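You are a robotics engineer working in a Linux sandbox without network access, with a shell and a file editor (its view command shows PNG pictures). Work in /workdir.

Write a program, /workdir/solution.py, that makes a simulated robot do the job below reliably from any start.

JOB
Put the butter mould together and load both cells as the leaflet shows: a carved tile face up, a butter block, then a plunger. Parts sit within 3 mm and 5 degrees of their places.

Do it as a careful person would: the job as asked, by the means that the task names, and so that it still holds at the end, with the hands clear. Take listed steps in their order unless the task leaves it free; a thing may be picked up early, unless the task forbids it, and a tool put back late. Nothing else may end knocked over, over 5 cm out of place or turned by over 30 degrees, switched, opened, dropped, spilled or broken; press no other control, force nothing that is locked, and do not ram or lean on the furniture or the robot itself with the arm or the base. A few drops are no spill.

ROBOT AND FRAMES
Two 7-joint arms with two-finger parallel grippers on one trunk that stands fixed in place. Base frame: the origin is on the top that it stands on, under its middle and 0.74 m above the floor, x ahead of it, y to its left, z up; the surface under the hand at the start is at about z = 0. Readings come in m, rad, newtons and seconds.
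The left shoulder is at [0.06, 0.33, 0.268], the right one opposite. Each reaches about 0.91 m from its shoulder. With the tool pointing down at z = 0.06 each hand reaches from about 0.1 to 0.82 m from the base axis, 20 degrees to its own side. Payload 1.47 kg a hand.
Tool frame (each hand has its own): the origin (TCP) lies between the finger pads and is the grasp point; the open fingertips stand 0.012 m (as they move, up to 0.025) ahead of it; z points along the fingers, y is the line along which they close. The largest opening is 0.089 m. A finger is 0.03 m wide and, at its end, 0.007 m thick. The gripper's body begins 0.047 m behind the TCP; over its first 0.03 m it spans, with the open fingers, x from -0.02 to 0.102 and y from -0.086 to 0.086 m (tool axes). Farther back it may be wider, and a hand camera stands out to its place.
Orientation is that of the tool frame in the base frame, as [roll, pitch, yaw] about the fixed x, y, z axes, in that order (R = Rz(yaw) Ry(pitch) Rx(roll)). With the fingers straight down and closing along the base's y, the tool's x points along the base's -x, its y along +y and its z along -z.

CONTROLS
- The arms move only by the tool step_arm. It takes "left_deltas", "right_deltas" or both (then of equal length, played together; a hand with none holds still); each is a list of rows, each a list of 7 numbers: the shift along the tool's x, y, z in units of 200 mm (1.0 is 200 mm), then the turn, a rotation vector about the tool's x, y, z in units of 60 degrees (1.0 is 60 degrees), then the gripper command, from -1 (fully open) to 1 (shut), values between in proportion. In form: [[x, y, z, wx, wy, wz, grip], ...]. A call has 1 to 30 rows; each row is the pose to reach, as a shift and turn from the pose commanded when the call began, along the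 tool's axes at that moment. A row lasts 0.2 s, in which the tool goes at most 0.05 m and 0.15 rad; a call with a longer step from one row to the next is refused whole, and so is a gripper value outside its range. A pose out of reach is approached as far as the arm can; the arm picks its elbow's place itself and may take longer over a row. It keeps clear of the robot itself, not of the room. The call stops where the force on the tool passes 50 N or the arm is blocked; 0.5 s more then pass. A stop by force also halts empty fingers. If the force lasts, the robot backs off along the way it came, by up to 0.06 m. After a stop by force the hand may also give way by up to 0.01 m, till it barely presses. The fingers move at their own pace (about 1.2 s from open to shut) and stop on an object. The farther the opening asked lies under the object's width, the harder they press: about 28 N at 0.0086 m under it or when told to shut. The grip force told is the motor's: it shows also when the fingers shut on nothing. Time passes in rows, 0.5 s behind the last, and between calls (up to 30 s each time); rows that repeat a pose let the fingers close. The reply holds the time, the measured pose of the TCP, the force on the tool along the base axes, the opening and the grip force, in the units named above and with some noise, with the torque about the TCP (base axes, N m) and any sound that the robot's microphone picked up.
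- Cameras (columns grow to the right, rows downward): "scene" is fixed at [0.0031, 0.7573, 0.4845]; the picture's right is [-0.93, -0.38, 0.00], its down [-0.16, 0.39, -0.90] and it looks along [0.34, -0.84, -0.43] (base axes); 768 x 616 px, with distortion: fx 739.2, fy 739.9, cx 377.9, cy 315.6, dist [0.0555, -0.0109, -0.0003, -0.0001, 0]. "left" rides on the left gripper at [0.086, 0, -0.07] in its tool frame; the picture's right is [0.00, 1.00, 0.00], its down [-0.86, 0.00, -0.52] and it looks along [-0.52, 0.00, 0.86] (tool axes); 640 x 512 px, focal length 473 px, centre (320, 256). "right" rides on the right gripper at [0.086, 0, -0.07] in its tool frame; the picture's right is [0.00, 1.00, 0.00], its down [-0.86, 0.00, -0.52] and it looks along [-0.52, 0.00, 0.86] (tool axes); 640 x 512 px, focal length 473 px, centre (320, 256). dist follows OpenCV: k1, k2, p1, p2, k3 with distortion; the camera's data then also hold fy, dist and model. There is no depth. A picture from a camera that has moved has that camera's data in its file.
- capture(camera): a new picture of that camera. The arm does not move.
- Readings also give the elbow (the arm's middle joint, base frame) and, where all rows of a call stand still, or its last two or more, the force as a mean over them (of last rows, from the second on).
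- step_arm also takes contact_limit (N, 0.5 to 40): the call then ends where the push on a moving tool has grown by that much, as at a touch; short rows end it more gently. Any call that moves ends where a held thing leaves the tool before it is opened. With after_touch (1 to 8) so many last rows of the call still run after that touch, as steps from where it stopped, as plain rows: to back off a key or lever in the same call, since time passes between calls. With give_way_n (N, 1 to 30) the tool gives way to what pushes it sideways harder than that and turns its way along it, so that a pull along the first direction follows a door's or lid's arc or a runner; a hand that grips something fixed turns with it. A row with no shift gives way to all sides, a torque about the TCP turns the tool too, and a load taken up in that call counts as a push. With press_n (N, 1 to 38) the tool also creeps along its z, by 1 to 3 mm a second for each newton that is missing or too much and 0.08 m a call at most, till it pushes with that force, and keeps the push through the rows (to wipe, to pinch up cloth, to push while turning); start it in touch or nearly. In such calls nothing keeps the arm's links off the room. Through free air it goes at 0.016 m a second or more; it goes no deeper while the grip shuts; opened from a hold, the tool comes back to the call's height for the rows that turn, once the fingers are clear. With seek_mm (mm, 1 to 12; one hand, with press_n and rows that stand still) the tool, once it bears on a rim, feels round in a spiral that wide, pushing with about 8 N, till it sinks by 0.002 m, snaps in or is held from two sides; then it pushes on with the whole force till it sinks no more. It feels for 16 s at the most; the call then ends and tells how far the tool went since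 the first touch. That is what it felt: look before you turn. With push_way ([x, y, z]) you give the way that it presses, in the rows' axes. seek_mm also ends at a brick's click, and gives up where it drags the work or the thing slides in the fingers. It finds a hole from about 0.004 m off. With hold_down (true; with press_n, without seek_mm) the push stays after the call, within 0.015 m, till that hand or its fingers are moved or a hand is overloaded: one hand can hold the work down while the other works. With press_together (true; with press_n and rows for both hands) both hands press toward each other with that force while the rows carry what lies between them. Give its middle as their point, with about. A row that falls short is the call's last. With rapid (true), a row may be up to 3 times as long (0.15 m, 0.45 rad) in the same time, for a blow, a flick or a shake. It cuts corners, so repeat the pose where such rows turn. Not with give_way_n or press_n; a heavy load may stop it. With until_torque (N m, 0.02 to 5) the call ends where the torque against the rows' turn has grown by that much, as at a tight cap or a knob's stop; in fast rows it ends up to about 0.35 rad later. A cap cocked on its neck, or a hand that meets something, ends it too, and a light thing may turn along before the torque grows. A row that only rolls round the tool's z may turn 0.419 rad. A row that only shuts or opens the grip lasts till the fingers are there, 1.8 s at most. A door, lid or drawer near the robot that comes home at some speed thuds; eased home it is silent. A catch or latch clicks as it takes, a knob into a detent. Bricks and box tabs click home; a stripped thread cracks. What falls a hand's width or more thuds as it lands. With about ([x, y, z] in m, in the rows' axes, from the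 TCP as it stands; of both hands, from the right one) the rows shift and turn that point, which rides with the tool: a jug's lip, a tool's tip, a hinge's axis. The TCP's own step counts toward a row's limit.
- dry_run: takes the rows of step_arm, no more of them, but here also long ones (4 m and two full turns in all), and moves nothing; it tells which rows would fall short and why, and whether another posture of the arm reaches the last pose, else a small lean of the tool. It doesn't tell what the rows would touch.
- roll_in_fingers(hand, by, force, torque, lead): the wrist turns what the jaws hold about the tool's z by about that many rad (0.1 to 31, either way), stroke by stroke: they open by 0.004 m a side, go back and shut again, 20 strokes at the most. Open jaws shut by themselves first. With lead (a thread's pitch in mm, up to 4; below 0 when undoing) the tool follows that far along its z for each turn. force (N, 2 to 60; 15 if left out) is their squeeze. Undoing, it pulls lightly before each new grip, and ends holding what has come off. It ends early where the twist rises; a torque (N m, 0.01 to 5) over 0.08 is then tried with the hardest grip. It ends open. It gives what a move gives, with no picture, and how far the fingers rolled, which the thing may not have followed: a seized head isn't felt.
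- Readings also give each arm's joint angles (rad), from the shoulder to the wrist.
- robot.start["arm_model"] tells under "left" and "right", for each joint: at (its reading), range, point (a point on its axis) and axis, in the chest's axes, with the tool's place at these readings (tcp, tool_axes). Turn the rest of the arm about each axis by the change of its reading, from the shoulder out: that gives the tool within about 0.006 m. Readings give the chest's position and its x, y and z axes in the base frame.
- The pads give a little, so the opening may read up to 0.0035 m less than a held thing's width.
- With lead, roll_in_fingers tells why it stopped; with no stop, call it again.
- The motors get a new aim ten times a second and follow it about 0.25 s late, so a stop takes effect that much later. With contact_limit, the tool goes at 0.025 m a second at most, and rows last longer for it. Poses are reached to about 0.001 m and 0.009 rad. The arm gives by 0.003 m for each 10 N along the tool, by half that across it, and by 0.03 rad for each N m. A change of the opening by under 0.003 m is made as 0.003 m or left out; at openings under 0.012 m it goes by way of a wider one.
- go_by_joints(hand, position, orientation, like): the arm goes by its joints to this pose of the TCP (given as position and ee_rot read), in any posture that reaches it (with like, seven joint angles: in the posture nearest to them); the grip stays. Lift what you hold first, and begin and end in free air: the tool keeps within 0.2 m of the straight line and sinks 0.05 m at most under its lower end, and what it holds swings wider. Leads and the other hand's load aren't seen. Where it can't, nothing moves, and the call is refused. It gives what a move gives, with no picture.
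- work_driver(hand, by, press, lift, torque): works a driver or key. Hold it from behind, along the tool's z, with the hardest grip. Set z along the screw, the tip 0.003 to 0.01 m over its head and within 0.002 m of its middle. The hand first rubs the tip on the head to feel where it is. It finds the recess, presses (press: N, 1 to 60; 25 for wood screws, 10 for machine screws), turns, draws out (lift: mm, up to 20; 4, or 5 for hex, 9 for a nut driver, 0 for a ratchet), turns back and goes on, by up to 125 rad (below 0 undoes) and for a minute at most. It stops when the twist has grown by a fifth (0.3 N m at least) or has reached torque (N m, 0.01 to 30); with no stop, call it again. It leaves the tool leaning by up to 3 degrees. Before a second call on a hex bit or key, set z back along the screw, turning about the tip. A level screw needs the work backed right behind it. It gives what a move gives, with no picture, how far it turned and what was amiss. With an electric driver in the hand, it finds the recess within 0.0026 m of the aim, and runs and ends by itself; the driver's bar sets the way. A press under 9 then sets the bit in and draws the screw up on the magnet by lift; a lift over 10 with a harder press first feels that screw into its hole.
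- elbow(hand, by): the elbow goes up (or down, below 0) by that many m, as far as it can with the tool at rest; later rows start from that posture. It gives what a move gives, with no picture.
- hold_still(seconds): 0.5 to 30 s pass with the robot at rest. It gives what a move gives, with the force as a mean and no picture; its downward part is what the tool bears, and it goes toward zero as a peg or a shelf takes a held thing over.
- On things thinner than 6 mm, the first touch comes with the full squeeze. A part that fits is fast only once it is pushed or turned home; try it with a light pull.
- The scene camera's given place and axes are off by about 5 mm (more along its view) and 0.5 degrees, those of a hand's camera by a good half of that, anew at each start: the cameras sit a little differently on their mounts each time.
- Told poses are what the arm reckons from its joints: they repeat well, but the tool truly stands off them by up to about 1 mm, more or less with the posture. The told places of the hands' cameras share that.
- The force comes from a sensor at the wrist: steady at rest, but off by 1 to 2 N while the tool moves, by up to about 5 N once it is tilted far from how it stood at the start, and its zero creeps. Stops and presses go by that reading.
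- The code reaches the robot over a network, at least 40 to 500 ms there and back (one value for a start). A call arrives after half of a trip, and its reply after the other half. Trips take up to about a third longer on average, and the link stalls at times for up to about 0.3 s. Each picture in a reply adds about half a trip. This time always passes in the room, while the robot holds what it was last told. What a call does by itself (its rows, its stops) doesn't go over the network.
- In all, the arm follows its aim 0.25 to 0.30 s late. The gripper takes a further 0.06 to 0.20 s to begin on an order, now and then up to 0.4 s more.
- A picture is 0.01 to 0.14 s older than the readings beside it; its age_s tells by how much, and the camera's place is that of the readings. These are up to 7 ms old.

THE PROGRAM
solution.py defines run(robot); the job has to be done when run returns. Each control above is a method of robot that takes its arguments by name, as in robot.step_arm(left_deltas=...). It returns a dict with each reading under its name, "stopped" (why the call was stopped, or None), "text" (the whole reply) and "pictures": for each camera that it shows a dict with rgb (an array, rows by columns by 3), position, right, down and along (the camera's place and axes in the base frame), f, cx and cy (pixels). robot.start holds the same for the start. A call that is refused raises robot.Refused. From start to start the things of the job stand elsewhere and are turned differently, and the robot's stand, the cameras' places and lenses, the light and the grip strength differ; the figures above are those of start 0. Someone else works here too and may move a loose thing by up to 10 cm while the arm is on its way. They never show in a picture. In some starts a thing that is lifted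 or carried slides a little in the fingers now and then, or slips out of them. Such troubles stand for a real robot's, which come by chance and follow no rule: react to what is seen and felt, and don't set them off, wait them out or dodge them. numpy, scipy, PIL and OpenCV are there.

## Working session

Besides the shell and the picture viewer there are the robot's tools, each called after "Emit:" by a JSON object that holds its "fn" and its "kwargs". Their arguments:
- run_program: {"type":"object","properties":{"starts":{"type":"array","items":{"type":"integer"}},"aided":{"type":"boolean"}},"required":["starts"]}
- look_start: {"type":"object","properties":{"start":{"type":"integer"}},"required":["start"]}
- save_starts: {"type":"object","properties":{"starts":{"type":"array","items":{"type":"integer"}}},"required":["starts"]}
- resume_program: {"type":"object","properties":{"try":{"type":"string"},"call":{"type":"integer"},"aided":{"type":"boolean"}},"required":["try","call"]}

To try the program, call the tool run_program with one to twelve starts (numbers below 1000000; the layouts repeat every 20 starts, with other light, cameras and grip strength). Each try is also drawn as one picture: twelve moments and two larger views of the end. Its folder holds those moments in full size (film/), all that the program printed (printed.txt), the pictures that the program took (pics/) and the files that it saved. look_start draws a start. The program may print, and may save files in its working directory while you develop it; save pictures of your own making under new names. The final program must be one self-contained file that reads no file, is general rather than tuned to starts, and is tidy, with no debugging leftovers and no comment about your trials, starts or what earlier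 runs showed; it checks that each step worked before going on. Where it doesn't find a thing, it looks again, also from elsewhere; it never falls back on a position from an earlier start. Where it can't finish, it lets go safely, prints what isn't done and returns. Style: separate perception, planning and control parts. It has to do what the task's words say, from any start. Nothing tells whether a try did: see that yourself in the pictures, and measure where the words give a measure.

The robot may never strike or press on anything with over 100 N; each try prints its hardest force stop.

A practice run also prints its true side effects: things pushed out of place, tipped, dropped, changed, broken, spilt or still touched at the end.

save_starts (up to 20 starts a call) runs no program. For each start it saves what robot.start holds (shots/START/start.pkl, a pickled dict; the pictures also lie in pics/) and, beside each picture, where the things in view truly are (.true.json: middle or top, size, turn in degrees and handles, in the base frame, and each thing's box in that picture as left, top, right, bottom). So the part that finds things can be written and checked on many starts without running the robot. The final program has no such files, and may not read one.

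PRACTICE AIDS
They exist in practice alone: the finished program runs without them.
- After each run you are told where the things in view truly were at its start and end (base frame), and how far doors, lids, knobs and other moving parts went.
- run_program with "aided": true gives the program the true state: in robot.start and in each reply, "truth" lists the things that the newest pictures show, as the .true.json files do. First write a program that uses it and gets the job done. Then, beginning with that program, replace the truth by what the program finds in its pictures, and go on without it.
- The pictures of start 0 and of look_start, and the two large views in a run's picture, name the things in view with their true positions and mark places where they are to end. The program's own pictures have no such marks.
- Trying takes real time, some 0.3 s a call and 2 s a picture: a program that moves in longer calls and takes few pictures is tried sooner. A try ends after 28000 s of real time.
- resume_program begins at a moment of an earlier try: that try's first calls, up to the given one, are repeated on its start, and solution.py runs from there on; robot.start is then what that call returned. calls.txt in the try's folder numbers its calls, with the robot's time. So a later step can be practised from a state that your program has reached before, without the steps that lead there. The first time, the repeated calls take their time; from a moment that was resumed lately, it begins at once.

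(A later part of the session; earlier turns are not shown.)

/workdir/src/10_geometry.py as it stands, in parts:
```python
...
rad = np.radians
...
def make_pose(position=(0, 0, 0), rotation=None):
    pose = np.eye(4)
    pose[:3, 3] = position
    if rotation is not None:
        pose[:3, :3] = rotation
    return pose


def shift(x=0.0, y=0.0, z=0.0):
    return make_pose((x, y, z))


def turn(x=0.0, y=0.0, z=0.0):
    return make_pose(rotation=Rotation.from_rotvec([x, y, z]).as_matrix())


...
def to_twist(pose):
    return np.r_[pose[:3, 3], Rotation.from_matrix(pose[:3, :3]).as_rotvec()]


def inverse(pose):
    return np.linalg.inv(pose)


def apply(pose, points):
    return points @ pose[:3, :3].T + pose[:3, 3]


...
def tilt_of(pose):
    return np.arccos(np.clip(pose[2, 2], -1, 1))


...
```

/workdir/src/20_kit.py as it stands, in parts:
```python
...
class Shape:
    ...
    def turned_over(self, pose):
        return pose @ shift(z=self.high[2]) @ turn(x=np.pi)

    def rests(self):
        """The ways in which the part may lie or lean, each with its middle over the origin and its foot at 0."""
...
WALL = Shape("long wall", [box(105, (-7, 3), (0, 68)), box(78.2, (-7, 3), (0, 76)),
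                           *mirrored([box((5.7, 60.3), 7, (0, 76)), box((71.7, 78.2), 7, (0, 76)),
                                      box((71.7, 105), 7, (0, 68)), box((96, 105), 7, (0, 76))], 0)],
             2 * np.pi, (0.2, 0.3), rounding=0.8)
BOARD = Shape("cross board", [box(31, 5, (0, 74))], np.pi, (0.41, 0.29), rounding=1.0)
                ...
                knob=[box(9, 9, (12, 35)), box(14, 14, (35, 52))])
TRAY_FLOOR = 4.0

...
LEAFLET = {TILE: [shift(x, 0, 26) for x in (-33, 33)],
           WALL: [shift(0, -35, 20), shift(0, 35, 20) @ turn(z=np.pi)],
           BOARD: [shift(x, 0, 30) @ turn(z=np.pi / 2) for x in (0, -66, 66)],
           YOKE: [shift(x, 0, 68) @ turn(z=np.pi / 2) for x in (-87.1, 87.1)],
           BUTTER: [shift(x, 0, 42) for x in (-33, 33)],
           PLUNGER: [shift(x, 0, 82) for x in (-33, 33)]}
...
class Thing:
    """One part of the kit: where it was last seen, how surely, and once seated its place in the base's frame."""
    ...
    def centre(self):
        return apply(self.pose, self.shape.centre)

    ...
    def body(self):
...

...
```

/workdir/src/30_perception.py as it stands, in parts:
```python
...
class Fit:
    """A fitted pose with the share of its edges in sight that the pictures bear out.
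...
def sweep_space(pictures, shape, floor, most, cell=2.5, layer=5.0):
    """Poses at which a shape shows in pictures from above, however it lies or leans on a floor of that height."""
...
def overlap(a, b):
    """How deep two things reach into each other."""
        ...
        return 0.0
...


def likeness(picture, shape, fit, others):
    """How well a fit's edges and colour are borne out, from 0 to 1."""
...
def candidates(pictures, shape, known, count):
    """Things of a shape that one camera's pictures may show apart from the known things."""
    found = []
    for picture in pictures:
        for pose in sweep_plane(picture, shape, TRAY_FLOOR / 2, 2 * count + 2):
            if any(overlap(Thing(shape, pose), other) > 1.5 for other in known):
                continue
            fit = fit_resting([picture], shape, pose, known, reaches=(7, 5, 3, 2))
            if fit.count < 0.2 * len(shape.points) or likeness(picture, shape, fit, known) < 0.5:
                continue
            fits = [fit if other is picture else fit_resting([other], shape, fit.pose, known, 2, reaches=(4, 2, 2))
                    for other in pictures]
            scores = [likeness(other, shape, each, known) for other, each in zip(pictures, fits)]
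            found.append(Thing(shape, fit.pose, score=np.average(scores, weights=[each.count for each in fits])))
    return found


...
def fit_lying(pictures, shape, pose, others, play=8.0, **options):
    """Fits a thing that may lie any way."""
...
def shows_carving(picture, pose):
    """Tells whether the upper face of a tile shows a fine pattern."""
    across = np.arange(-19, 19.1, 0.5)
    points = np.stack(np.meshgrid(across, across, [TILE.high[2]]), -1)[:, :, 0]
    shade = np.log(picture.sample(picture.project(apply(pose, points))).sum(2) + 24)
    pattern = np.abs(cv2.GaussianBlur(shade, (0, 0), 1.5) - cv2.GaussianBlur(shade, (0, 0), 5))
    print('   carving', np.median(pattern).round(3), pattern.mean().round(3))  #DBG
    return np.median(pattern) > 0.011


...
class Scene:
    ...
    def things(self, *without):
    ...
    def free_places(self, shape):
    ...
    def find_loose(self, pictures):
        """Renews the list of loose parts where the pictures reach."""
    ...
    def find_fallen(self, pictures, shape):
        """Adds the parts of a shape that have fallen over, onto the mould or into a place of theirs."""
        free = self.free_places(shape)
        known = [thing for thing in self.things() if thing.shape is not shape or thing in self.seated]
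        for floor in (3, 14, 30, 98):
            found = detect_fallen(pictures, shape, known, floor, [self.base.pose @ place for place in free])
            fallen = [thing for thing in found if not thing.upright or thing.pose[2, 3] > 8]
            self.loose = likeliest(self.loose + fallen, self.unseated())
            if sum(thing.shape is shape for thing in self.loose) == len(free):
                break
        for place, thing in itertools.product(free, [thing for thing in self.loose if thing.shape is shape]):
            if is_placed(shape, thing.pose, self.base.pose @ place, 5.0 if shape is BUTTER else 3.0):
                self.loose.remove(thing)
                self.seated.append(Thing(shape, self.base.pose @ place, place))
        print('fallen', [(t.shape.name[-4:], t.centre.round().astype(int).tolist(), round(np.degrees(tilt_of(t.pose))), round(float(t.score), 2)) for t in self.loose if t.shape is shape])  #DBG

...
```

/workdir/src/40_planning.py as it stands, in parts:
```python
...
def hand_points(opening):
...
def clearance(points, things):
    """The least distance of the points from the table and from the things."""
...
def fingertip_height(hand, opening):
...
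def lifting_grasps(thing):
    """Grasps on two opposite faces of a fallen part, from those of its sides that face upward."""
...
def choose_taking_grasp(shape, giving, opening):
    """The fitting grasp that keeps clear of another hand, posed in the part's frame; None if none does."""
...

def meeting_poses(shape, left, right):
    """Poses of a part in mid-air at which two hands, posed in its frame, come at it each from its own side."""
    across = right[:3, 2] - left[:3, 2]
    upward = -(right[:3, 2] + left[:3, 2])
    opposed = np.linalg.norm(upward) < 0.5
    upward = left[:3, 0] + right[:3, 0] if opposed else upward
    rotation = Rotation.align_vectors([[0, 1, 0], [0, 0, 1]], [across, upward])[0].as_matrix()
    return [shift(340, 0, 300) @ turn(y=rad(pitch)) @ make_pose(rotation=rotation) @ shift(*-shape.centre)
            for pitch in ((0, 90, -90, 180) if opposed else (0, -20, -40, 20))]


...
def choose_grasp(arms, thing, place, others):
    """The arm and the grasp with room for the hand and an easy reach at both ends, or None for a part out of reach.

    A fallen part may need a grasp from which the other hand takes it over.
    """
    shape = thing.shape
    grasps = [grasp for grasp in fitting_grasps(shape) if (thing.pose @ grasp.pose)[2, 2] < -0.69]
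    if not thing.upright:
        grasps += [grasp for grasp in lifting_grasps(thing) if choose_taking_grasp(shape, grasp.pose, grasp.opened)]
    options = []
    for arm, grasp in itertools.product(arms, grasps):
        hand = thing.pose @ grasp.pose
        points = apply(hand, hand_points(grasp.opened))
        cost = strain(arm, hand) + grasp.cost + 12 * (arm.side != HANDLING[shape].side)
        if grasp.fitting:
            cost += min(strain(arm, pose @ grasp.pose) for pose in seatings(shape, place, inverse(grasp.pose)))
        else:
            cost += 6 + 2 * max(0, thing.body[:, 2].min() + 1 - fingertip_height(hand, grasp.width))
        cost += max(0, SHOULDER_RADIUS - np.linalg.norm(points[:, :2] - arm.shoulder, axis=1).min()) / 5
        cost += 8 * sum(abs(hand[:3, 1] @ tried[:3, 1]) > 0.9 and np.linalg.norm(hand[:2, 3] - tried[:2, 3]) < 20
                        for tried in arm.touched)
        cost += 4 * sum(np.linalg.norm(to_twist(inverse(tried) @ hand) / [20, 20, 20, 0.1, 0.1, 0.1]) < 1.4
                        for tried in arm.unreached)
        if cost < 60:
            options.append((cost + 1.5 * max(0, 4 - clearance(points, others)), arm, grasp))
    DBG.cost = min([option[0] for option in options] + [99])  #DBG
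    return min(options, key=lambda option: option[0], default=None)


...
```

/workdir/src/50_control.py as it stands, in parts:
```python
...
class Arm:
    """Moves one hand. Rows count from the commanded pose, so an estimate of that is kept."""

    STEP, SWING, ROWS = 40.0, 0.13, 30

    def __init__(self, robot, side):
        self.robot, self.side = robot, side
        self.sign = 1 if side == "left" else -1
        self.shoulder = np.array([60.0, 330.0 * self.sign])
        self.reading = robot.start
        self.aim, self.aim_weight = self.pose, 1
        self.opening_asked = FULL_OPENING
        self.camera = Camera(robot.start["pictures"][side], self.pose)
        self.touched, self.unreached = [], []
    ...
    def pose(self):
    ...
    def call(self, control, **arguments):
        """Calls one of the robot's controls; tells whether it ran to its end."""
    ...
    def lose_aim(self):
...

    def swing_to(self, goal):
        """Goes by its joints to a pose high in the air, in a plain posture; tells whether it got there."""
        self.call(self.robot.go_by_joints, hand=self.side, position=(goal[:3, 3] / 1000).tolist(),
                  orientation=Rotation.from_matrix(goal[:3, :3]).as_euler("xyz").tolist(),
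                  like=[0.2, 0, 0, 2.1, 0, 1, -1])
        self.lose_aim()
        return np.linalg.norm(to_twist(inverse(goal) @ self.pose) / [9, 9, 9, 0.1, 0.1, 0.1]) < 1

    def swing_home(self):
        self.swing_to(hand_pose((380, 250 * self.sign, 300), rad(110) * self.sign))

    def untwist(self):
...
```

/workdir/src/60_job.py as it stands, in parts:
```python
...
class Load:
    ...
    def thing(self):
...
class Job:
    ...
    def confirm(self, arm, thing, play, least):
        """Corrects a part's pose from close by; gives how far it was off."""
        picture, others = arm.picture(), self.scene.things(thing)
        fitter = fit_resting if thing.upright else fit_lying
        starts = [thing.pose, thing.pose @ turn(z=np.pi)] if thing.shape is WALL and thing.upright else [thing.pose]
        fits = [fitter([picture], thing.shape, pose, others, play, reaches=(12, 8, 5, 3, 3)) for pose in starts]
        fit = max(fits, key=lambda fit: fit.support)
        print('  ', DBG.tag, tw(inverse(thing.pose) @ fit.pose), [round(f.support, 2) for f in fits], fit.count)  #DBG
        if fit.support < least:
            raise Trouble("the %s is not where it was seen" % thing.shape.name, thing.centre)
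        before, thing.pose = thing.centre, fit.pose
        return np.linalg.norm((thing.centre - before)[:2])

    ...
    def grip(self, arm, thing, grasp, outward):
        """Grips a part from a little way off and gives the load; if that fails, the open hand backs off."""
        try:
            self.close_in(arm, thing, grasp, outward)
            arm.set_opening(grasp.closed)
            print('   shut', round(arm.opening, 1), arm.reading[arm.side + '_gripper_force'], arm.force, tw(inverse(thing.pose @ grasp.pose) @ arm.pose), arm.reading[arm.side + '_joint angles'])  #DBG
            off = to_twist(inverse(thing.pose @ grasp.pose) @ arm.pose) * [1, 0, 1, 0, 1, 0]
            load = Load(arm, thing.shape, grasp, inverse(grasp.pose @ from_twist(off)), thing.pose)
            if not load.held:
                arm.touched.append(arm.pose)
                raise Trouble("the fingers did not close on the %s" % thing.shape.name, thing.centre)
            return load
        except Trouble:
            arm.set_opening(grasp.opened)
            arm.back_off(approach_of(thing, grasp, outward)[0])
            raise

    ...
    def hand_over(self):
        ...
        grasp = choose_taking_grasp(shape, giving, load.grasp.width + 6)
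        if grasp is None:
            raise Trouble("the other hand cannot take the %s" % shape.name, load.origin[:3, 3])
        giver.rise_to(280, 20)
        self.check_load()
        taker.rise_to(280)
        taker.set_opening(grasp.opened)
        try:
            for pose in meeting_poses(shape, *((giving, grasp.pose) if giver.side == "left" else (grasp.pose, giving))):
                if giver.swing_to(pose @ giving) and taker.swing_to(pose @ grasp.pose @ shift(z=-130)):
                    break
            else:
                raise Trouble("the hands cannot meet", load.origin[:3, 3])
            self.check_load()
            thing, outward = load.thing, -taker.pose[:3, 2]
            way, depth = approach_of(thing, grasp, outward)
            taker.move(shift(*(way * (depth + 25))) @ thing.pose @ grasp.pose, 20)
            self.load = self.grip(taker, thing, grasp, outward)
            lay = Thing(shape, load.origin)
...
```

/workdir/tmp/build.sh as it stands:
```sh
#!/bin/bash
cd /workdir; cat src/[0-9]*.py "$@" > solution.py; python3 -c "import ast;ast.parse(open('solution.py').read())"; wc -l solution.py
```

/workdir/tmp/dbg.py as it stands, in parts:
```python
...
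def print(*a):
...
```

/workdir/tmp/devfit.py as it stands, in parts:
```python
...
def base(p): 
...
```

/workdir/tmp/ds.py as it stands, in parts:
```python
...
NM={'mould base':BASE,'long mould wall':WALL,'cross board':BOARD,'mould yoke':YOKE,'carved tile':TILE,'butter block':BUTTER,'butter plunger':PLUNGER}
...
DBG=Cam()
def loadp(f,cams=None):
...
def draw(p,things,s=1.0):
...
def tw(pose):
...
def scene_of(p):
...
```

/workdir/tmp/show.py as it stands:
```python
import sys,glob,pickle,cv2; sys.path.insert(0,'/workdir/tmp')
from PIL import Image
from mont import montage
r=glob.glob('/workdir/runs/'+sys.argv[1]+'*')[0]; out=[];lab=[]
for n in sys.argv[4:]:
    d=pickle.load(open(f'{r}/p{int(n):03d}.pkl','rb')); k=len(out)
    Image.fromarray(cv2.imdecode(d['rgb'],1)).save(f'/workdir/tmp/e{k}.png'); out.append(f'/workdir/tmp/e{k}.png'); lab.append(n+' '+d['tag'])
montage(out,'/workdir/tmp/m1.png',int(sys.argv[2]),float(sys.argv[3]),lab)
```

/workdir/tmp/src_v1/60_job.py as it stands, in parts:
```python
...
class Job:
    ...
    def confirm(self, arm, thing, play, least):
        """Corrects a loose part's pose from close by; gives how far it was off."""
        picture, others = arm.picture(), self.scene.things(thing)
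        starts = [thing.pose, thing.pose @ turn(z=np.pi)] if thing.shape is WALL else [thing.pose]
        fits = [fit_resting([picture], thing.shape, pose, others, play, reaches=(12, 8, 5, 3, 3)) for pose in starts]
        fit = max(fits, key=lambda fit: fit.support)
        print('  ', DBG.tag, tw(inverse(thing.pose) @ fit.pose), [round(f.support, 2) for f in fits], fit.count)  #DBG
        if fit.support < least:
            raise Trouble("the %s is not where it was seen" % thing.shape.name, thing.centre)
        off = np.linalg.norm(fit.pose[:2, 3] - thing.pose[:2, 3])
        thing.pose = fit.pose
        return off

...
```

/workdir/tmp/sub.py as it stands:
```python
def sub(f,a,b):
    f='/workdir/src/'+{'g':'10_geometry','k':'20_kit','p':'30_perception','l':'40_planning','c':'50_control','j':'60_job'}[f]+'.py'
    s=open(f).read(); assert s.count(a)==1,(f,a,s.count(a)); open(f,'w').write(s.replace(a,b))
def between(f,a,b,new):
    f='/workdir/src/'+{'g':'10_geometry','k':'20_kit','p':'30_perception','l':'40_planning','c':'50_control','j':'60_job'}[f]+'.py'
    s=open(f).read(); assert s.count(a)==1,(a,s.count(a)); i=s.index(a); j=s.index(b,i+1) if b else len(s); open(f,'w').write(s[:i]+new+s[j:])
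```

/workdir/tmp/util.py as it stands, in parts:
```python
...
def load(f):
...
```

```bash
cd /workdir && python3 - <<'E'
import pickle,numpy as np
np.set_printoptions(suppress=True,precision=3,linewidth=200)
d=pickle.load(open('shots/0/start.pkl','rb'))
m=d['arm_model']
print(m.keys())
for s in ('left','right'):
    for k,v in m[s].items():
        if k=='joints':
            for j in v: print(j)
        else: print(k,v)
E
ls tmp | head -80
```

```text
dict_keys(['left', 'right'])
at [0.22654, 0.20316, 0.40579, 1.73381, -0.08535, 1.22156, -2.48797]
range [[-3.05433, 3.05433], [-2.02458, 2.05949], [-3.05433, 3.05433], [-0.05236, 3.15905], [-3.05433, 3.05433], [-1.65806, 3.10669], [-3.05433, 3.05433]]
point [[0.06, 0.33, 0.0], [0.06, 0.33, 0.0], [0.1176, 0.3167, 0.287], [0.159, 0.2859, 0.2773], [0.4394, 0.0793, 0.2328], [0.4394, 0.0793, 0.2328], [0.4998, 0.033, 0.1358]]
axis [[0.0, 0.0, -1.0], [0.2246, 0.9744, 0.0], [-0.1966, 0.0453, -0.9794], [0.5831, 0.8085, -0.0796], [-0.7459, 0.5717, 0.3418], [0.6085, 0.7936, 0.0005], [-0.0007, -0.0001, 1.0]]
slides [False, False, False, False, False, False, False]
tcp [0.4999, 0.0331, -0.014]
tool_axes [[-1.0, 0.0005, -0.0007], [0.0005, 1.0, 0.0001], [0.0007, 0.0001, -1.0]]
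at [1.30341, -0.51121, -1.01997, 2.20487, -0.45605, 1.25559, -2.6433]
range [[-3.05433, 3.05433], [-2.02458, 2.05949], [-3.05433, 3.05433], [-0.05236, 3.15905], [-3.05433, 3.05433], [-1.65806, 3.10669], [-3.05433, 3.05433]]
point [[0.06, -0.33, 0.0], [0.06, -0.33, 0.0], [0.0221, -0.4682, 0.2556], [0.0716, -0.4569, 0.269], [0.3931, -0.3214, 0.2289], [0.3931, -0.3214, 0.2289], [0.4599, -0.2854, 0.1319]]
axis [[0.0, 0.0, 1.0], [-0.9645, 0.2642, 0.0], [-0.1292, -0.4718, 0.8722], [-0.3085, 0.8551, 0.4168], [0.8358, 0.4528, -0.3104], [-0.477, 0.8789, -0.0021], [0.0006, -0.002, -1.0]]
slides [False, False, False, False, False, False, False]
tcp [0.46, -0.2857, -0.0179]
tool_axes [[-1.0, 0.0011, -0.0006], [0.0011, 1.0, -0.002], [0.0006, -0.002, -1.0]]
acc.py
acc2.py
bias.py
build.sh
calib.py
dbg.py
devfit.py
ds.py
e0.png
e1.png
e1.py
e10.png
e11.png
e12.png
e13.png
e14.png
e15.png
e16.png
e17.png
e18.png
e19.png
e2.png
e3.png
e4.png
e5.png
e6.png
e7.png
e8.png
e9.png
edit1.py
edit2.py
edit3.py
explore_head.py
f.py
fake.py
held_truth.py
lg.sh
m1.png
m2.png
mont.py
o0
o0.txt
o1
o1.txt
ov.py
r.py
resume.py
run_survey.py
show.py
side.py
src_v1
sub.py
t1.py
t10.py
t11.py
t12.py
t13.py
t14.py
t15.py
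t16.py
t17.py
t18.py
t19.py
t2.py
t20.py
t21.py
t3.py
t4.py
t5.py
t6.py
t7.py
t8.py
t9.py
util.py
x_drop.py
x_reach.py
```

```bash
cd /workdir && awk '$2>494 && $2<545' runs/028_start142/calls.txt | cut -c1-100 | tr '\n' ';'; echo; awk '$2>355 && $2<400' runs/028_start147/calls.txt | cut -c1-100| tr '\n' ';'; echo; awk '$2>350 && $2<378' runs/027_start119/calls.txt | cut -c1-100| tr '\n' ';'; ls runs/028_start142/film; cat tmp/t20.py
```

```text
285 497.2 s step_arm;286 500.3 s step_arm;287 504.1 s step_arm;288 504.2 s capture;289 505.4 s step_arm;290 507.2 s step_arm;291 507.3 s capture;292 509.1 s step_arm;293 510.6 s step_arm;294 513.8 s step_arm;295 515.9 s step_arm;296 518.7 s step_arm;297 519.9 s step_arm;298 522.1 s go_by_joints;299 524.3 s step_arm;300 527.5 s go_by_joints;301 531.8 s step_arm;302 532.8 s step_arm;303 537.3 s step_arm;304 540.0 s step_arm;305 541.5 s step_arm;306 543.9 s step_arm;
191 372.6 s step_arm;192 372.7 s capture;193 373.9 s step_arm;194 375.8 s step_arm;195 376.0 s capture;196 378.0 s step_arm;197 379.5 s step_arm;198 382.0 s step_arm;199 383.9 s step_arm;200 387.1 s step_arm;201 388.4 s step_arm;202 390.6 s go_by_joints;203 393.0 s step_arm;204 395.3 s go_by_joints;205 398.3 s step_arm;206 399.2 s step_arm;
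197 352.4 s step_arm;198 352.7 s capture;199 353.9 s step_arm;200 356.3 s step_arm;201 356.5 s capture;202 358.4 s step_arm;203 359.9 s step_arm;204 363.4 s step_arm;205 365.1 s step_arm;206 366.9 s go_by_joints;207 369.4 s go_by_joints;208 371.4 s step_arm;209 371.6 s capture;210 372.9 s step_arm;211 375.4 s step_arm;212 375.7 s capture;213 377.5 s step_arm;00_0s.png
01_42s.png
02_74s.png
03_110s.png
04_156s.png
05_220s.png
06_290s.png
07_401s.png
08_553s.png
09_719s.png
10_800s.png
11_900s.png
import sys,glob; sys.path.insert(0,'/workdir/tmp')
from ds import *
class A:
    def __init__(s,side): s.side=side; s.sign=1 if side=='left' else -1; s.shoulder=np.array([60.,330*s.sign]); s.touched=[]; s.unreached=[]
    def azimuth(s,p): w=np.asarray(p)[:2]-s.shoulder; return np.arctan2(w[1],w[0])
    def wrist_for(s,pose): return (s.sign*(heading_of(pose)-s.azimuth(pose[:3,3]))+rad(15))%(2*np.pi)-rad(15)
arms=[A('left'),A('right')]
for shape in LEAFLET:
    for name,R in (('side',turn(x=np.pi/2)),('side-',turn(x=-np.pi/2)),('lean30',turn(x=rad(30))),('lean60',turn(x=rad(60))),('end',turn(y=np.pi/2)),('over',turn(x=np.pi)),('111',turn(x=rad(111)))):
        if name=='111' and shape is not PLUNGER: continue
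        t=Thing(shape,turn(z=0.4)@R); t.pose=shift(330,250*(1 if HANDLING[shape].side=='left' else -1),4-t.body[:,2].min())@t.pose
        t0=time.time(); c=choose_grasp(arms,t,shift(350,0,30),[])
        if c is None: print(shape.name,name,'NONE'); continue
        g=c[2]; k=None if g.fitting else choose_taking_grasp(shape,g.pose,g.width+6)
        print(shape.name[-6:],name,'%.1f'%c[0],c[1].side[0],g.fitting,g.width,apply(g.pose,np.array([0,0,fingertip_reach(g.width)])).round(),k and (k.pose[:3,3].round(),round(float(box_distance(apply(inverse(g.pose)@k.pose,hand_points(k.opened)),hand_boxes(g.width+6)).min()))),'%.1fs'%(time.time()-t0))
```

```bash
cd /workdir && cat > tmp/ik.py <<'E'
import sys; sys.path.insert(0,'/workdir/tmp')
from ds import *
from scipy.optimize import least_squares
M=pickle.load(open('/workdir/shots/0/start.pkl','rb'))['arm_model']
def fk(side,q,allp=False):
    m=M[side]; T=shift(z=267.8); pts=[]
    for at,p,a,x in zip(m['at'],m['point'],m['axis'],q):
        p=1000*np.array(p); pts.append(apply(T,p)); T=T@shift(*p)@turn(*(np.array(a)/np.linalg.norm(a)*(x-at)))@shift(*-p)
    T=T@make_pose(1000*np.array(m['tcp']),Rotation.from_matrix(np.array(m['tool_axes']).T).as_matrix())
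    return (T,pts) if allp else T
def ik(side,goal,q0,w=0.02):
    lo,hi=np.array(M[side]['range']).T; q0=np.clip(q0,lo+0.06,hi-0.06)
    f=lambda q,w,q0: np.r_[to_twist(inverse(goal)@fk(side,q))/[100,100,100,1,1,1],w*(q-q0)]
    r=least_squares(f,q0,bounds=(lo+0.05,hi-0.05),args=(w,q0),max_nfev=40)
    r=least_squares(f,r.x,bounds=(lo+0.05,hi-0.05),args=(0.001,r.x),max_nfev=20)
    return r.x,np.linalg.norm(r.fun[:6])
LIKE=np.array([0.2,0,0,2.1,0,1,-1])
if __name__=='__main__':
    print(fk('left',[-0.941,0.066,1.421,2.679,-0.009,0.586,1.552]).round(2))
    t=Thing(BOARD,turn(x=np.pi/2)); seen=set()
    for g in lifting_grasps(t):
        k=choose_taking_grasp(BOARD,g.pose,g.width+6)
        key=tuple(g.pose[:3,:3].round().ravel())
        if k is None or key in seen: continue
        seen.add(key); print('grasp',g.width,g.pose[:3].round().tolist(),k.pose[:3].round().tolist())
        for P in meeting_poses(BOARD,g.pose,k.pose):
            for side,h in (('left',P@g.pose),('right',P@k.pose)):
                q,e=ik(side,h,LIKE); print('  ',side,h[:3,0].round(1),h[:3,2].round(1),q.round(2),round(e,3),end='')
            print()
E
python3 tmp/ik.py
```

```text
[[  0.48   0.86  -0.15 334.98]
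 [  0.87  -0.49   0.01 170.32]
 [ -0.06  -0.13  -0.99  31.98]
 [  0.     0.     0.     1.  ]]
grasp 62.0 [[0.0, -1.0, 0.0, 0.0], [0.0, 0.0, -1.0, 17.0], [1.0, 0.0, 0.0, 0.0]] [[-1.0, 0.0, 0.0, 4.0], [0.0, 1.0, 0.0, 0.0], [-0.0, 0.0, -1.0, 78.0]]
   left [-0.  -0.7  0.7] [-0.  -0.7 -0.7] [ 0.62 -0.54 -0.08  2.58  0.87  0.85 -1.55] 0.0   right [-1.  0. -0.] [ 0.   0.7 -0.7] [ 1.11 -0.63 -0.47  2.51  0.49  0.75 -2.78] 0.0
   left [-0.2 -0.7  0.7] [ 0.2 -0.7 -0.7] [ 0.94 -0.7  -0.22  2.77  0.7   0.38 -1.57] 0.0   right [-0.9  0.  -0.3] [ 0.2  0.7 -0.7] [ 1.31 -0.87 -0.57  2.73 -0.14  0.41 -2.45] 0.0
   left [-0.5 -0.7  0.5] [ 0.5 -0.7 -0.5] [ 1.13 -0.75 -0.44  2.96 -0.04 -0.09 -1.19] 0.0   right [-0.8  0.  -0.6] [ 0.5  0.7 -0.5] [ 1.15 -0.87 -0.48  2.9  -0.62  0.09 -2.22] 0.0
   left [ 0.2 -0.7  0.7] [-0.2 -0.7 -0.7] [ 0.48 -0.37 -0.07  2.42  0.9   1.19 -1.42] 0.0   right [-0.9  0.   0.3] [-0.2  0.7 -0.7] [ 0.62 -0.33 -0.2   2.29  0.84  1.22 -2.89] 0.0
grasp 62.0 [[0.0, 1.0, 0.0, 0.0], [0.0, 0.0, -1.0, 17.0], [-1.0, 0.0, 0.0, 74.0]] [[-1.0, 0.0, 0.0, 4.0], [0.0, 1.0, 0.0, 0.0], [-0.0, 0.0, -1.0, 78.0]]
   left [ 0.   0.7 -0.7] [-0.  -0.7 -0.7] [ 0.25 -0.5   0.32  2.39  1.    1.    1.66] 0.0   right [-1.  0. -0.] [ 0.   0.7 -0.7] [ 1.11 -0.63 -0.47  2.51  0.49  0.75 -2.78] 0.0
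   left [ 0.2  0.7 -0.7] [ 0.2 -0.7 -0.7] [ 0.3  -0.7   0.44  2.57  1.12  0.71  1.46] 0.0   right [-0.9  0.  -0.3] [ 0.2  0.7 -0.7] [ 1.31 -0.87 -0.57  2.73 -0.14  0.41 -2.45] 0.0
   left [ 0.5  0.7 -0.5] [ 0.5 -0.7 -0.5] [ 0.47 -0.77  0.54  2.72  1.37  0.3   1.16] 0.0   right [-0.8  0.  -0.6] [ 0.5  0.7 -0.5] [ 1.15 -0.87 -0.48  2.9  -0.62  0.09 -2.22] 0.0
   left [-0.2  0.7 -0.7] [-0.2 -0.7 -0.7] [ 0.27 -0.28  0.2   2.21  0.96  1.25  1.83] 0.0   right [-0.9  0.   0.3] [-0.2  0.7 -0.7] [ 0.62 -0.33 -0.2   2.29  0.84  1.22 -2.89] 0.0
```

```bash
cd /workdir && cat > tmp/x_meet.py <<'E'

def run(robot):
    robot.start['pictures'] = {s: robot.capture(camera=s)['pictures'][s] for s in ('left', 'right')}
    job = Job(robot); giver = job.arms['left']; giver.opening_asked = 52
    print('Now', giver.pose.round(2).tolist(), giver.reading['left_joint angles'], job.arms['right'].pose[:3, 3].round())
    t = Thing(BOARD, turn(x=np.pi / 2)); seen = set()
    for g in lifting_grasps(t):
        k = choose_taking_grasp(BOARD, g.pose, g.width + 6)
        key = tuple(g.pose[:3, :3].round().ravel())
        if k is None or key in seen or abs(g.pose[2, 3] - 37) > 3: continue
        seen.add(key)
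        P = meeting_poses(BOARD, g.pose, k.pose)[0]; goal = P @ g.pose
        print('Goal', goal[:3].round(2).tolist())
        tw_ = to_twist(inverse(giver.pose) @ goal)
        r = robot.dry_run(left_deltas=[[*(tw_[:3] / 200).tolist(), *(tw_[3:] / rad(60)).tolist(), 1]])
        builtins.print(r['text'][:700])
        for like in ([0.2, 0, 0, 2.1, 0, 1, -1], None, giver.reading['left_joint angles']):
            try:
                r = robot.go_by_joints(hand='left', position=(goal[:3, 3] / 1000).tolist(), orientation=Rotation.from_matrix(goal[:3, :3]).as_euler('xyz').tolist(), **({'like': like} if like else {}))
                print('OK', like, r['left_joint angles'], r['stopped']); giver.reading = r; break
            except robot.Refused as e:
                print('Refused', like, e)
E
tmp/build.sh tmp/dbg.py tmp/x_meet.py
```

```text
1719 solution.py
```

Emit:
{"fn": "resume_program", "kwargs": {"try": "028_start147", "call": 199}}

```text
start 147: the program ran to its end; ended at 388 s after 5 calls; force stops 0; side effects: mould cross is still touched; picture: runs/029_start147/film.png
truly, at the start (base frame, m): mould base middle [0.266, -0.041, 0.015], turned -163.0 degrees; long mould wall middle [0.368, 0.321, 0.042], turned -73.0 degrees; long mould wall middle [0.321, 0.307, 0.042], turned 107.0 degrees; cross board middle [0.233, 0.269, 0.041], turned -73.0 degrees; cross board middle [0.247, 0.221, 0.041], turned -73.0 degrees; cross board middle [0.262, 0.174, 0.041], turned -73.0 degrees; mould yoke middle [0.207, 0.382, 0.022], turned -73.0 degrees; mould yoke middle [0.223, 0.329, 0.022], turned -73.0 degrees; carved tile middle [0.343, -0.234, 0.012], turned -81.0 degrees; butter block middle [0.351, -0.329, 0.024], turned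 -88.0 degrees; butter plunger middle [0.36, -0.423, 0.03], turned -85.0 degrees; carved tile middle [0.232, -0.264, 0.012], turned -104.0 degrees; butter block middle [0.236, -0.361, 0.024], turned 26.0 degrees; print tray middle [0.296, -0.334, 0.006], turned -85.0 degrees; wall tray middle [0.287, 0.296, 0.006], turned -73.0 degrees; mould leaflet middle [0.626, 0.055, 0.133], turned -94.0 degrees
truly, at the end (base frame, m): mould base middle [0.266, -0.041, 0.015], turned -163.0 degrees; long mould wall middle [0.257, -0.007, 0.058], turned -163.0 degrees; long mould wall middle [0.276, -0.075, 0.058], turned 17.0 degrees; cross board middle [0.233, 0.269, 0.041], turned -73.0 degrees; cross board middle [0.34, 0.001, 0.3], turned 90.0 degrees; cross board middle [0.266, -0.041, 0.067], turned 16.0 degrees; mould yoke middle [0.207, 0.382, 0.022], turned -73.0 degrees; mould yoke middle [0.223, 0.329, 0.022], turned -73.0 degrees; carved tile middle [0.235, -0.051, 0.034], turned -163.0 degrees; butter block middle [0.351, -0.329, 0.024], turned -88.0 degrees; butter plunger middle [0.36, -0.423, 0.03], turned -85.0 degrees; carved tile middle [0.297, -0.031, 0.034], turned -163.0 degrees; butter block middle [0.236, -0.361, 0.024], turned 26.0 degrees; butter plunger middle [0.25, -0.433, 0.03], turned -80.0 degrees; print tray middle [0.296, -0.334, 0.006], turned -85.0 degrees; mould leaflet middle [0.626, 0.055, 0.133], turned -94.0 degrees
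Now [[0.7, -0.71, 0.0, 179.1], [-0.71, -0.7, -0.01, -56.8], [0.0, 0.0, -1.0, 279.3], [0.0, 0.0, 0.0, 1.0]] [0.194, -0.449, 0.913, 2.142, 0.367, 1.299, 0.161] [ 
Goal [[0.0, 1.0, -0.0, 340.0], [0.71, -0.0, -0.71, 11.57], [-0.71, 0.0, -0.71, 312.99]]
every row is in reach
Refused [0.2, 0, 0, 2.1, 0, 1, -1] it found no way there; nothing moved
OK None [0.206, -0.534, 0.311, 2.475, 1.033, 1.016, 1.571] None
```

```bash
cd /workdir && grep -v -E "^   (wall|settled|base)|^Refused|^loose" runs/028_start142/log.txt | cut -c1-175 | tail -32;  grep -v -E "^   (wall|settled|base)|^Refused|^loose" runs/028_start147/log.txt | cut -c1-175 | grep -B7 -A3 "^LOST cross board .180"; python3 tmp/show.py 028_start149 2 0.8 55 56 57 58
```

```text
cross board left at 667.9 picture 82 cost 8.0 lean 8 wrist 271 r 299 width 62.0 False
   hover [-0.09  1.06 -0.39  0.51 -0.2  -1.48] [0.99] 79
   down [ 0.39  0.11 -0.35  0.13  0.    0.15] [1.0] 79
   shut 62.5 19.9 [-0.3 -0.7  2.8] [-0.22  0.11 -0.91 -0.04  0.06 -0.05] [-0.375, -0.042, 0.799, 2.714, 0.155, 0.611, 1.44]
Trying again: the hands cannot meet
   stopped: stopped in row 11 (left hand): the force on the tool changed by as much as was asked; the comma [334.2 200.5  37.1] [-1.2  0.1  0.2] 62.5
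   fallen? [330. 201.  14.] 87 0.96 0.96 327
fallen [('oard', [330, 201, 14], 87, 0.96)]
cross board left at 739.3 picture 88 cost 8.0 lean 8 wrist 271 r 299 width 62.0 False
   hover [ 0.08  1.16 -0.63  0.19 -0.24 -1.51] [0.98] 79
   down [ 0.28 -0.4  -0.03 -0.11 -0.05  0.21] [1.0] 78
   shut 62.5 21.1 [-0.7 -0.9  5.8] [-0.85  0.92 -3.18 -0.01  0.09 -0.  ] [-0.396, -0.052, 0.831, 2.717, 0.168, 0.607, 1.433]
Trying again: the hands cannot meet
   stopped: stopped in row 13 (left hand): the force on the tool changed by as much as was asked; the comma [332.8 200.   35.3] [-0.6  0.3 -0.3] 62.5
   fallen? [332. 200.  15.] 86 0.96 0.96 346
fallen [('oard', [332, 200, 15], 86, 0.96)]
cross board left at 811.8 picture 94 cost 8.0 lean 8 wrist 272 r 301 width 62.0 False
   hover [ 0.27  1.05 -0.42  0.54 -0.21 -1.31] [0.99] 79
   down [ 0.14 -0.09 -0.05  0.06  0.03 -0.01] [1.0] 78
   stopped: stopped in row 2 (left hand): the held thing left the tool; the commanded pose is now the measu [337.6 198.5  40.5] [-0.7  0.2  0.7] 53.6
   shut 53.6 0.5 [-0.7  0.2  0.7] [-0.06  2.06 -8.62  0.94  0.41 -0.22] [-0.386, -0.049, 0.813, 2.688, 0.143, 0.651, 1.461]
Trying again: the fingers did not close on the cross board
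   fallen? [327. 201.  14.] 87 0.96 0.96 359
fallen [('oard', [327, 201, 14], 87, 0.96)]
cross board left at 856.0 picture 100 cost 8.4 lean 8 wrist 88 r 297 width 62.0 False
   hover [-0.08 -0.   -0.37 -1.16 -0.18 -0.59] [1.0] 85
   down [-0.07 -0.21 -0.26  0.02 -0.05 -0.1 ] [1.0] 85
   shut 51.7 18.7 [ 5.8 -0.4 17.8] [ -0.04  -7.41 -11.07   0.16  -0.38  -0.03] [0.843, -0.047, -0.497, 2.702, 0.058, 0.627, -1.688]
Trying again: the fingers did not close on the cross board
   fallen? [323. 203.  15.] 87 0.97 0.97 359
fallen [('oard', [323, 203, 15], 87, 0.97)]
Not done: the cross board could not be fitted. Not fitted: 1 x cross board, 2 x yoke, 2 x butter block, 2 x plunger.
   fallen? [181. -59.  99.] 90 0.96 0.96 350
fallen [('oard', [181, -59, 99], 90, 0.96), ('oard', [232, 270, 40], 0, 0.96)]
cross board left at 566.3 picture 67 cost 7.7 lean 0 wrist 208 r 407 width 62.0 False
   hover [-0.2  -1.65  0.63 -0.73  0.05 -0.14] [0.93] 84
   down [-0.01 -0.26  0.14 -0.02 -0.05  0.02] [0.97] 85
   shut 62.4 19.5 [-0.4  0.7 -0.2] [-0.06  0.14  0.04 -0.2  -0.22  0.18] [0.328, -0.082, 0.942, 2.443, 0.106, 0.74, 0.408]
   stopped: stopped in row 4 (left hand): the held thing left the tool; the commanded pose is now the measu [179.2 -57.9 132.2] [-0.2  0.7 -0.5] 52.4
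LOST cross board [180. -59. 115.] 52.400000000000006 598.6
Trying again: the cross board slipped out of the fingers
   fallen? [180. -59. 100.] 90 0.98 0.97 329
fallen [('oard', [180, -59, 100], 90, 0.97), ('oard', [232, 270, 40], 0, 0.96)]
```

View /workdir/tmp/m1.png

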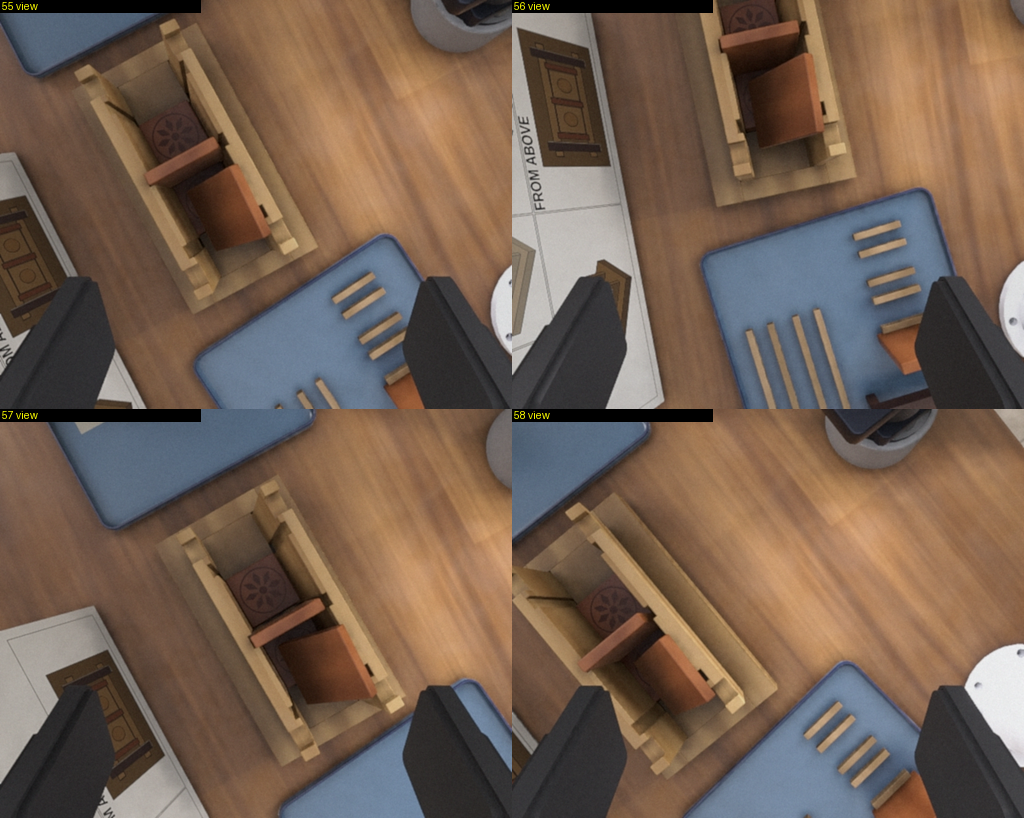

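```bash
cd /workdir && cat > tmp/e1.py <<'E'
import sys; sys.path.insert(0,'/workdir/tmp')
from sub import *
sub('p','return np.median(pattern) > 0.011','return np.median(pattern) > 0.016')
between('c','    def swing_to(','    def swing_home','''    def swing_to(self, goal):
        """Goes by its joints to a pose high in the air, if it can in a plain posture; tells whether it got there."""
        angles = Rotation.from_matrix(goal[:3, :3]).as_euler("xyz")
        for posture in ({"like": self.PLAIN_POSTURE}, {}):
            if self.call(self.robot.go_by_joints, hand=self.side, position=(goal[:3, 3] / 1000).tolist(),
                         orientation=angles.tolist(), **posture):
                break
        self.lose_aim()
        return np.linalg.norm(to_twist(inverse(goal) @ self.pose) / [9, 9, 9, 0.1, 0.1, 0.1]) < 1

''')
sub('c','''ROWS = 40.0, 0.13, 30
''','''ROWS = 40.0, 0.13, 30
    PLAIN_POSTURE = [0.2, 0, 0, 2.1, 0, 1, -1]
''')
sub('j','''[thing.pose, thing.pose @ turn(z=np.pi)] if thing.shape is WALL and thing.upright else''','''[thing.pose, thing.pose @ turn(z=np.pi)] if thing.shape is WALL else''')
sub('p','''    found = []
    for pose in [*guesses, *poses[:15]]:
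''','''    poses = poses[:15]
    if shape is WALL:
        poses = [way @ turn(z=flip) for pose in poses[:8] for way in (pose, shape.turned_over(pose)) for flip in (0, np.pi)]
    found = []
    for pose in [*guesses, *poses]:
''')
sub('p','for floor in (3, 14, 30, 98):','for floor in (3, 14, 30, 42, 98, 82):')
sub('l','''def meeting_poses(shape, left, right):
    """Poses of a part in mid-air at which''','''def meeting_poses(shape, spot, left, right):
    """Poses of a part high over a spot at which''')
sub('l','[shift(340, 0, 300) @ turn','[shift(*spot, 300) @ turn')
sub('j','''        try:
            for pose in meeting_poses(shape, *((giving, grasp.pose) if giver.side == "left" else (grasp.pose, giving))):
''','''        beside_mould = (340, np.clip(self.scene.base.centre[1] + 240 * giver.sign, -240, 240))
        hands = (giving, grasp.pose) if giver.side == "left" else (grasp.pose, giving)
        try:
            for pose in meeting_poses(shape, beside_mould, *hands):
''')
sub('l','''            cost += 6 + 2 * max(0, thing.body[:, 2].min() + 1 - fingertip_height(hand, grasp.width))
''','''            tips = fingertip_height(hand, grasp.width)
            cost += 6 + 2 * max(0, thing.body[:, 2].min() + 1 - tips) + 0.4 * max(0, TRAY_RAILS - tips)
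''')
sub('l','''np.linalg.norm(hand[:2, 3] - tried[:2, 3]) < 20
                        for tried in arm.touched)''','''np.linalg.norm(hand[:2, 3] - tried[:2, 3]) < 20
                        and hand[2, 3] < tried[2, 3] + 2 for tried in arm.touched)''')
sub('k','TRAY_FLOOR = 4.0','TRAY_FLOOR, TRAY_RAILS = 4.0, 13.0')
sub('j','''                arm.touched.append(arm.pose)
''','''                arm.touched.append(thing.pose @ grasp.pose)
''')
E
python3 tmp/e1.py; sed -i 's/meeting_poses(BOARD,g.pose/meeting_poses(BOARD,(340,0),g.pose/' tmp/ik.py
cat > tmp/t22.py <<'E'
import sys; sys.path.insert(0,'/workdir/tmp')
from ds import *
exec(open('/workdir/tmp/t20.py').read().split('for shape in')[0].split('from ds import *')[1])
r=glob.glob('/workdir/runs/'+sys.argv[1]+'*')[0]; shape={s.name.split()[-1]:s for s in LEAFLET}[sys.argv[2]]
cams={}; ps=[loadp(f'{r}/p{int(n):03d}.pkl',cams) for n in sys.argv[3:]]
s=scene_of(ps[0]); t0=time.time(); s.find_loose(ps); s.find_fallen(ps,shape); print(time.time()-t0)
print('truth',{(t['name'],tuple(t['centre']),t['tilt']) for p in ps for t in p.d['truth'] or [] if t['name']==[k for k,v in NM.items() if v is shape][0]})
for t in s.loose:
    if t.shape is shape:
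        c=choose_grasp(arms,t,s.base.pose@s.free_places(shape)[0],s.things(t))
        if c: print(t.centre.round(),'cost',c[0],c[1].side,c[2].fitting,c[2].width,'tips',fingertip_height(t.pose@c[2].pose,c[2].width),'clear',clearance(apply(t.pose@c[2].pose,hand_points(c[2].opened)),s.things(t)),tw(c[2].pose))
ims=[draw(p,s.things()) for p in ps[:4]]
Image.fromarray(np.vstack([np.hstack(ims[:2]),np.hstack(ims[2:4])])).resize((1024,820)).save('/workdir/tmp/m1.png')
E
python3 tmp/t22.py 028_start149 board 55 56 57 58 | cut -c1-250;  python3 tmp/t22.py 028_start157 wall 38 39 40 41 | cut -c1-250
```

```text
loose [('lock', [157, -248, 2], 0.8), ('nger', [366, -376, 2], 0.8), ('nger', [255, -376, 2], 0.8), ('lock', [366, -281, 1], 0.8), ('yoke', [221, 382, 4], 0.8), ('oard', [221, 322, 2], 0.8), ('yoke', [216, 437, 3], 0.8)]
fallen [('oard', [221, 322, 39], 0, 0.8)]
28.568788766860962
truth {('cross board', (0.31, 0.083, 0.073), 40), ('cross board', (0.321, 0.032, 0.067), 0), ('cross board', (0.222, 0.321, 0.041), 0)}
[221. 322.  39.] cost 1.9531617481601367 left True 10 tips 53.7758966906897 clear 33.971673890075714 [   3.68   -0.     80.04 -177.8     0.     28.16]
loose [('oard', [314, 126, 2], 0.96), ('oard', [298, 226, 2], 0.96), ('oard', [306, 176, 2], 0.94), ('yoke', [285, 340, 3], 0.9), ('yoke', [295, 286, 3], 0.9), ('nger', [306, -475, 1], 0.8), ('lock', [416, -379, 1], 0.8), ('lock', [176, -452, 1], 0.8
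   fallen? [407. 255.  19.] 90 0.9 0.9 789
   fallen? [407. 255.  19.] 90 0.94 0.94 1218
   fallen? [407. 255.  19.] 91 0.87 0.87 1221
   fallen? [407. 255.  19.] 90 0.79 0.78 791
   fallen? [406. 263.  20.] 93 0.57 0.56 783
   fallen? [405. 266.  19.] 89 0.54 0.54 1218
   fallen? [405. 266.  19.] 91 0.53 0.53 1220
   fallen? [406. 263.  19.] 89 0.61 0.61 807
   fallen? [413. 222.  19.] 91 0.69 0.69 793
   fallen? [413. 222.  19.] 91 0.48 0.45 1216
   fallen? [413. 223.  19.] 89 0.49 0.45 1213
   fallen? [413. 223.  18.] 89 0.71 0.7 787
   fallen? [409. 243.  19.] 91 0.53 0.53 1220
   fallen? [409. 243.  19.] 89 0.55 0.53 1218
   fallen? [410. 237.  18.] 88 0.59 0.59 791
   fallen? [415. 211.  13.] 91 0.62 0.61 715
   fallen? [414. 210.  18.] 78 0.47 0.47 752
fallen [('wall', [407, 255, 19], 90, 0.94)]
21.227317094802856
truth {('long mould wall', (0.407, 0.254, 0.019), 90), ('long mould wall', (0.366, -0.032, 0.058), 0)}
[407. 255.  19.] cost 9.984910809282875 left False 76.00000000000001 tips 16.468509856836732 clear 4.690534198282435 [39.   14.67 38.   90.01  0.    0.  ]
```

```bash
cd /workdir && cat > tmp/t23.py <<'E'
import sys; sys.path.insert(0,'/workdir/tmp')
from ds import *
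r='/workdir/runs/028_start149'; cams={}; ps=[loadp(f'{r}/p{n:03d}.pkl',cams) for n in (55,56,57,58)]
print([t for t in ps[0].d['truth'] if t['name']=='cross board'])
s=scene_of(ps[0]); known=[s.base,*s.seated]
c=np.array([310,83,73.])
for floor in (30,42):
    P=sweep_space(ps,BOARD,floor,150)
    for k,(p,sc) in enumerate(zip(P,DBG.peaks)):
        t=Thing(BOARD,p)
        if np.linalg.norm(t.centre-c)<15:
            f=fit_lying(ps,BOARD,p,known,reaches=(8,6,4,3,2,2)); u=Thing(BOARD,f.pose)
            print(floor,k,round(sc,2),t.centre.round(),tw(p)[3:],'overlap',max(overlap(t,o) for o in known).round(1),'->',u.centre.round(),np.degrees(tilt_of(f.pose)).round(),round(f.support,2),f.count,max(overlap(u,o) for o in known).round(1))
best=[]
for rest in BOARD.rests():
  for yaw in rad([1,91,181,271]):
    p=turn(z=yaw)@rest; p=shift(*(c-apply(p,BOARD.centre)))@p
    f=fit_lying(ps,BOARD,p,known,reaches=(8,6,4,3,2,2)); best.append((f.support*(f.count>80),f.count,tw(rest)[3:],yaw,f.pose))
best.sort(key=lambda b:-b[0])
for b in best[:3]: print(b[:4],Thing(BOARD,b[4]).centre,b[4][:3,:3].round(2).tolist(),Thing(BOARD,b[4]).body[:,2].min(),[round(overlap(Thing(BOARD,b[4]),o),1) for o in known],[likeness(p,BOARD,Fit(b[4],b[0]),known) for p in ps])
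ims=[draw(p,known+[Thing(BOARD,best[0][4])]) for p in ps]
Image.fromarray(np.vstack([np.hstack(ims[:2]),np.hstack(ims[2:4])])).resize((1024,820)).save('/workdir/tmp/m1.png')
E
python3 tmp/t23.py | cut -c1-600
```

```text
[{'name': 'cross board', 'centre': [0.222, 0.321, 0.041], 'size': [0.01, 0.062, 0.074], 'yaw': -84.0, 'tilt': 0, 'foot_top_z': [0.004, 0.078]}, {'name': 'cross board', 'centre': [0.31, 0.083, 0.073], 'size': [0.01, 0.062, 0.074], 'yaw': -179.0, 'tilt': 40, 'foot_top_z': [0.04, 0.106]}, {'name': 'cross board', 'centre': [0.321, 0.032, 0.067], 'size': [0.01, 0.062, 0.074], 'yaw': 91.0, 'tilt': 0, 'foot_top_z': [0.03, 0.104]}]
30 26 0.51 [303.  84.  65.] [ 23.75 -23.11 -86.25] overlap 7.4 -> [309.  83.  74.] 40.0 0.87 377 2.8Traceback (most recent call last):
  File "/workdir/tmp/t23.py", line 13, in <module>
    print(floor,k,round(sc,2),t.centre.round(),tw(p)[3:],'overlap',max(overlap(t,o) for o in known).round(1),'->',u.centre.round(),np.degrees(tilt_of(f.pose)).round(),round(f.support,2),f.count,max(overlap(u,o) for o in known).round(1))
                                                                                                                                                                                                  ^^^^^^^^^^^^^^^^^^^^^^^^^^^^^^^^^^^^^^
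AttributeError: 'float' object has no attribute 'round'
```

```bash
cd /workdir && sed -i "s/max(overlap(t,o) for o in known).round(1)/np.round([overlap(t,o) for o in known],1)/; s/max(overlap(u,o) for o in known).round(1)/np.round([overlap(u,o) for o in known],1)/" tmp/t23.py; python3 tmp/t23.py | tail -n +2| cut -c1-600
```

```text
30 26 0.51 [303.  84.  65.] [ 23.75 -23.11 -86.25] overlap [ -2.7   0.    7.4 -23.7   5.6 -18.9] -> [309.  83.  74.] 40.0 0.87 377 [-13.    0.   -3.2 -12.6   2.8 -15.2]
30 81 0.45 [313.  82.  65.] [111.66 108.87  29.17] overlap [ -2.6   0.    7.4 -12.4   0.2 -15.4] -> [312.  84.  75.] 148.0 0.59 380 [-11.6   0.   -1.9 -12.3  -3.9 -15.2]
42 18 0.51 [301.  77.  71.] [-55.08 -90.06 -92.73] overlap [-14.7   0.   -2.9 -26.8   5.5  -4.4] -> [304.  78.  78.] 93.0 0.6 370 [-21.5   0.  -10.6 -20.8   3.2  -4.2]
42 38 0.47 [303.  87.  77.] [ 23.75 -23.11 -86.25] overlap [-14.6   0.   -3.3 -23.6   1.7 -21.3] -> [309.  83.  74.] 40.0 0.86 377 [-13.1   0.   -3.2 -12.6   2.8 -15.2]
42 41 0.47 [313.  87.  77.] [ 23.75 -23.11 -86.25] overlap [-14.6   0.   -3.1 -13.7  -6.6 -21.1] -> [312.  84.  75.] 32.0 0.59 380 [-11.6   0.   -2.  -12.3  -3.9 -15.2]
42 49 0.46 [313.  77.  62.] [-87.76  23.51  23.51] overlap [-14.7 -17.   -2.6  -6.5   6.   -4.7] -> [317.  77.  56.] 91.0 0.39 198 [-11.1 -16.9   0.1  -3.5   2.9  -5. ]
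(0.8646444082260132, 377, array([135.01,   0.  ,   0.  ]), np.float64(1.5882496193148399)) [308.84  83.12  73.74] [[0.02, 0.77, 0.64], [1.0, 0.02, -0.05], [-0.06, 0.64, -0.77]] 40.34811808352134 [np.float64(-13.1), 0.0, np.float64(-3.2), np.float64(-12.6), np.float64(2.9), np.float64(-15.2)] [np.float64(0.8600061595178893), np.float64(0.8572988947945326), np.float64(0.8497123273493166), np.float64(0.8575560244741314)]
(0.8645398616790771, 377, array([45.,  0.,  0.]), np.float64(4.729842272904633)) [308.84  83.12  73.73] [[-0.02, 0.77, -0.64], [-1.0, 0.02, 0.05], [0.06, 0.64, 0.77]] 40.34334101210901 [np.float64(-13.0), 0.0, np.float64(-3.2), np.float64(-12.6), np.float64(2.9), np.float64(-15.2)] [np.float64(0.8599021737944336), np.float64(0.8571952364139426), np.float64(0.8498841074710994), np.float64(0.8574523350032807)]
(0.5896632671356201, 380, array([30.,  0.,  0.]), np.float64(4.729842272904633)) [312.49  83.6   74.96] [[-0.02, 0.85, -0.53], [-1.0, 0.02, 0.06], [0.06, 0.53, 0.85]] 38.96153206494992 [np.float64(-11.6), 0.0, np.float64(-2.0), np.float64(-12.3), np.float64(-3.9), np.float64(-15.2)] [np.float64(0.5451389988357919), np.float64(0.5818290598274813), np.float64(0.5671980896188167), np.float64(0.5664270112970747)]
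```

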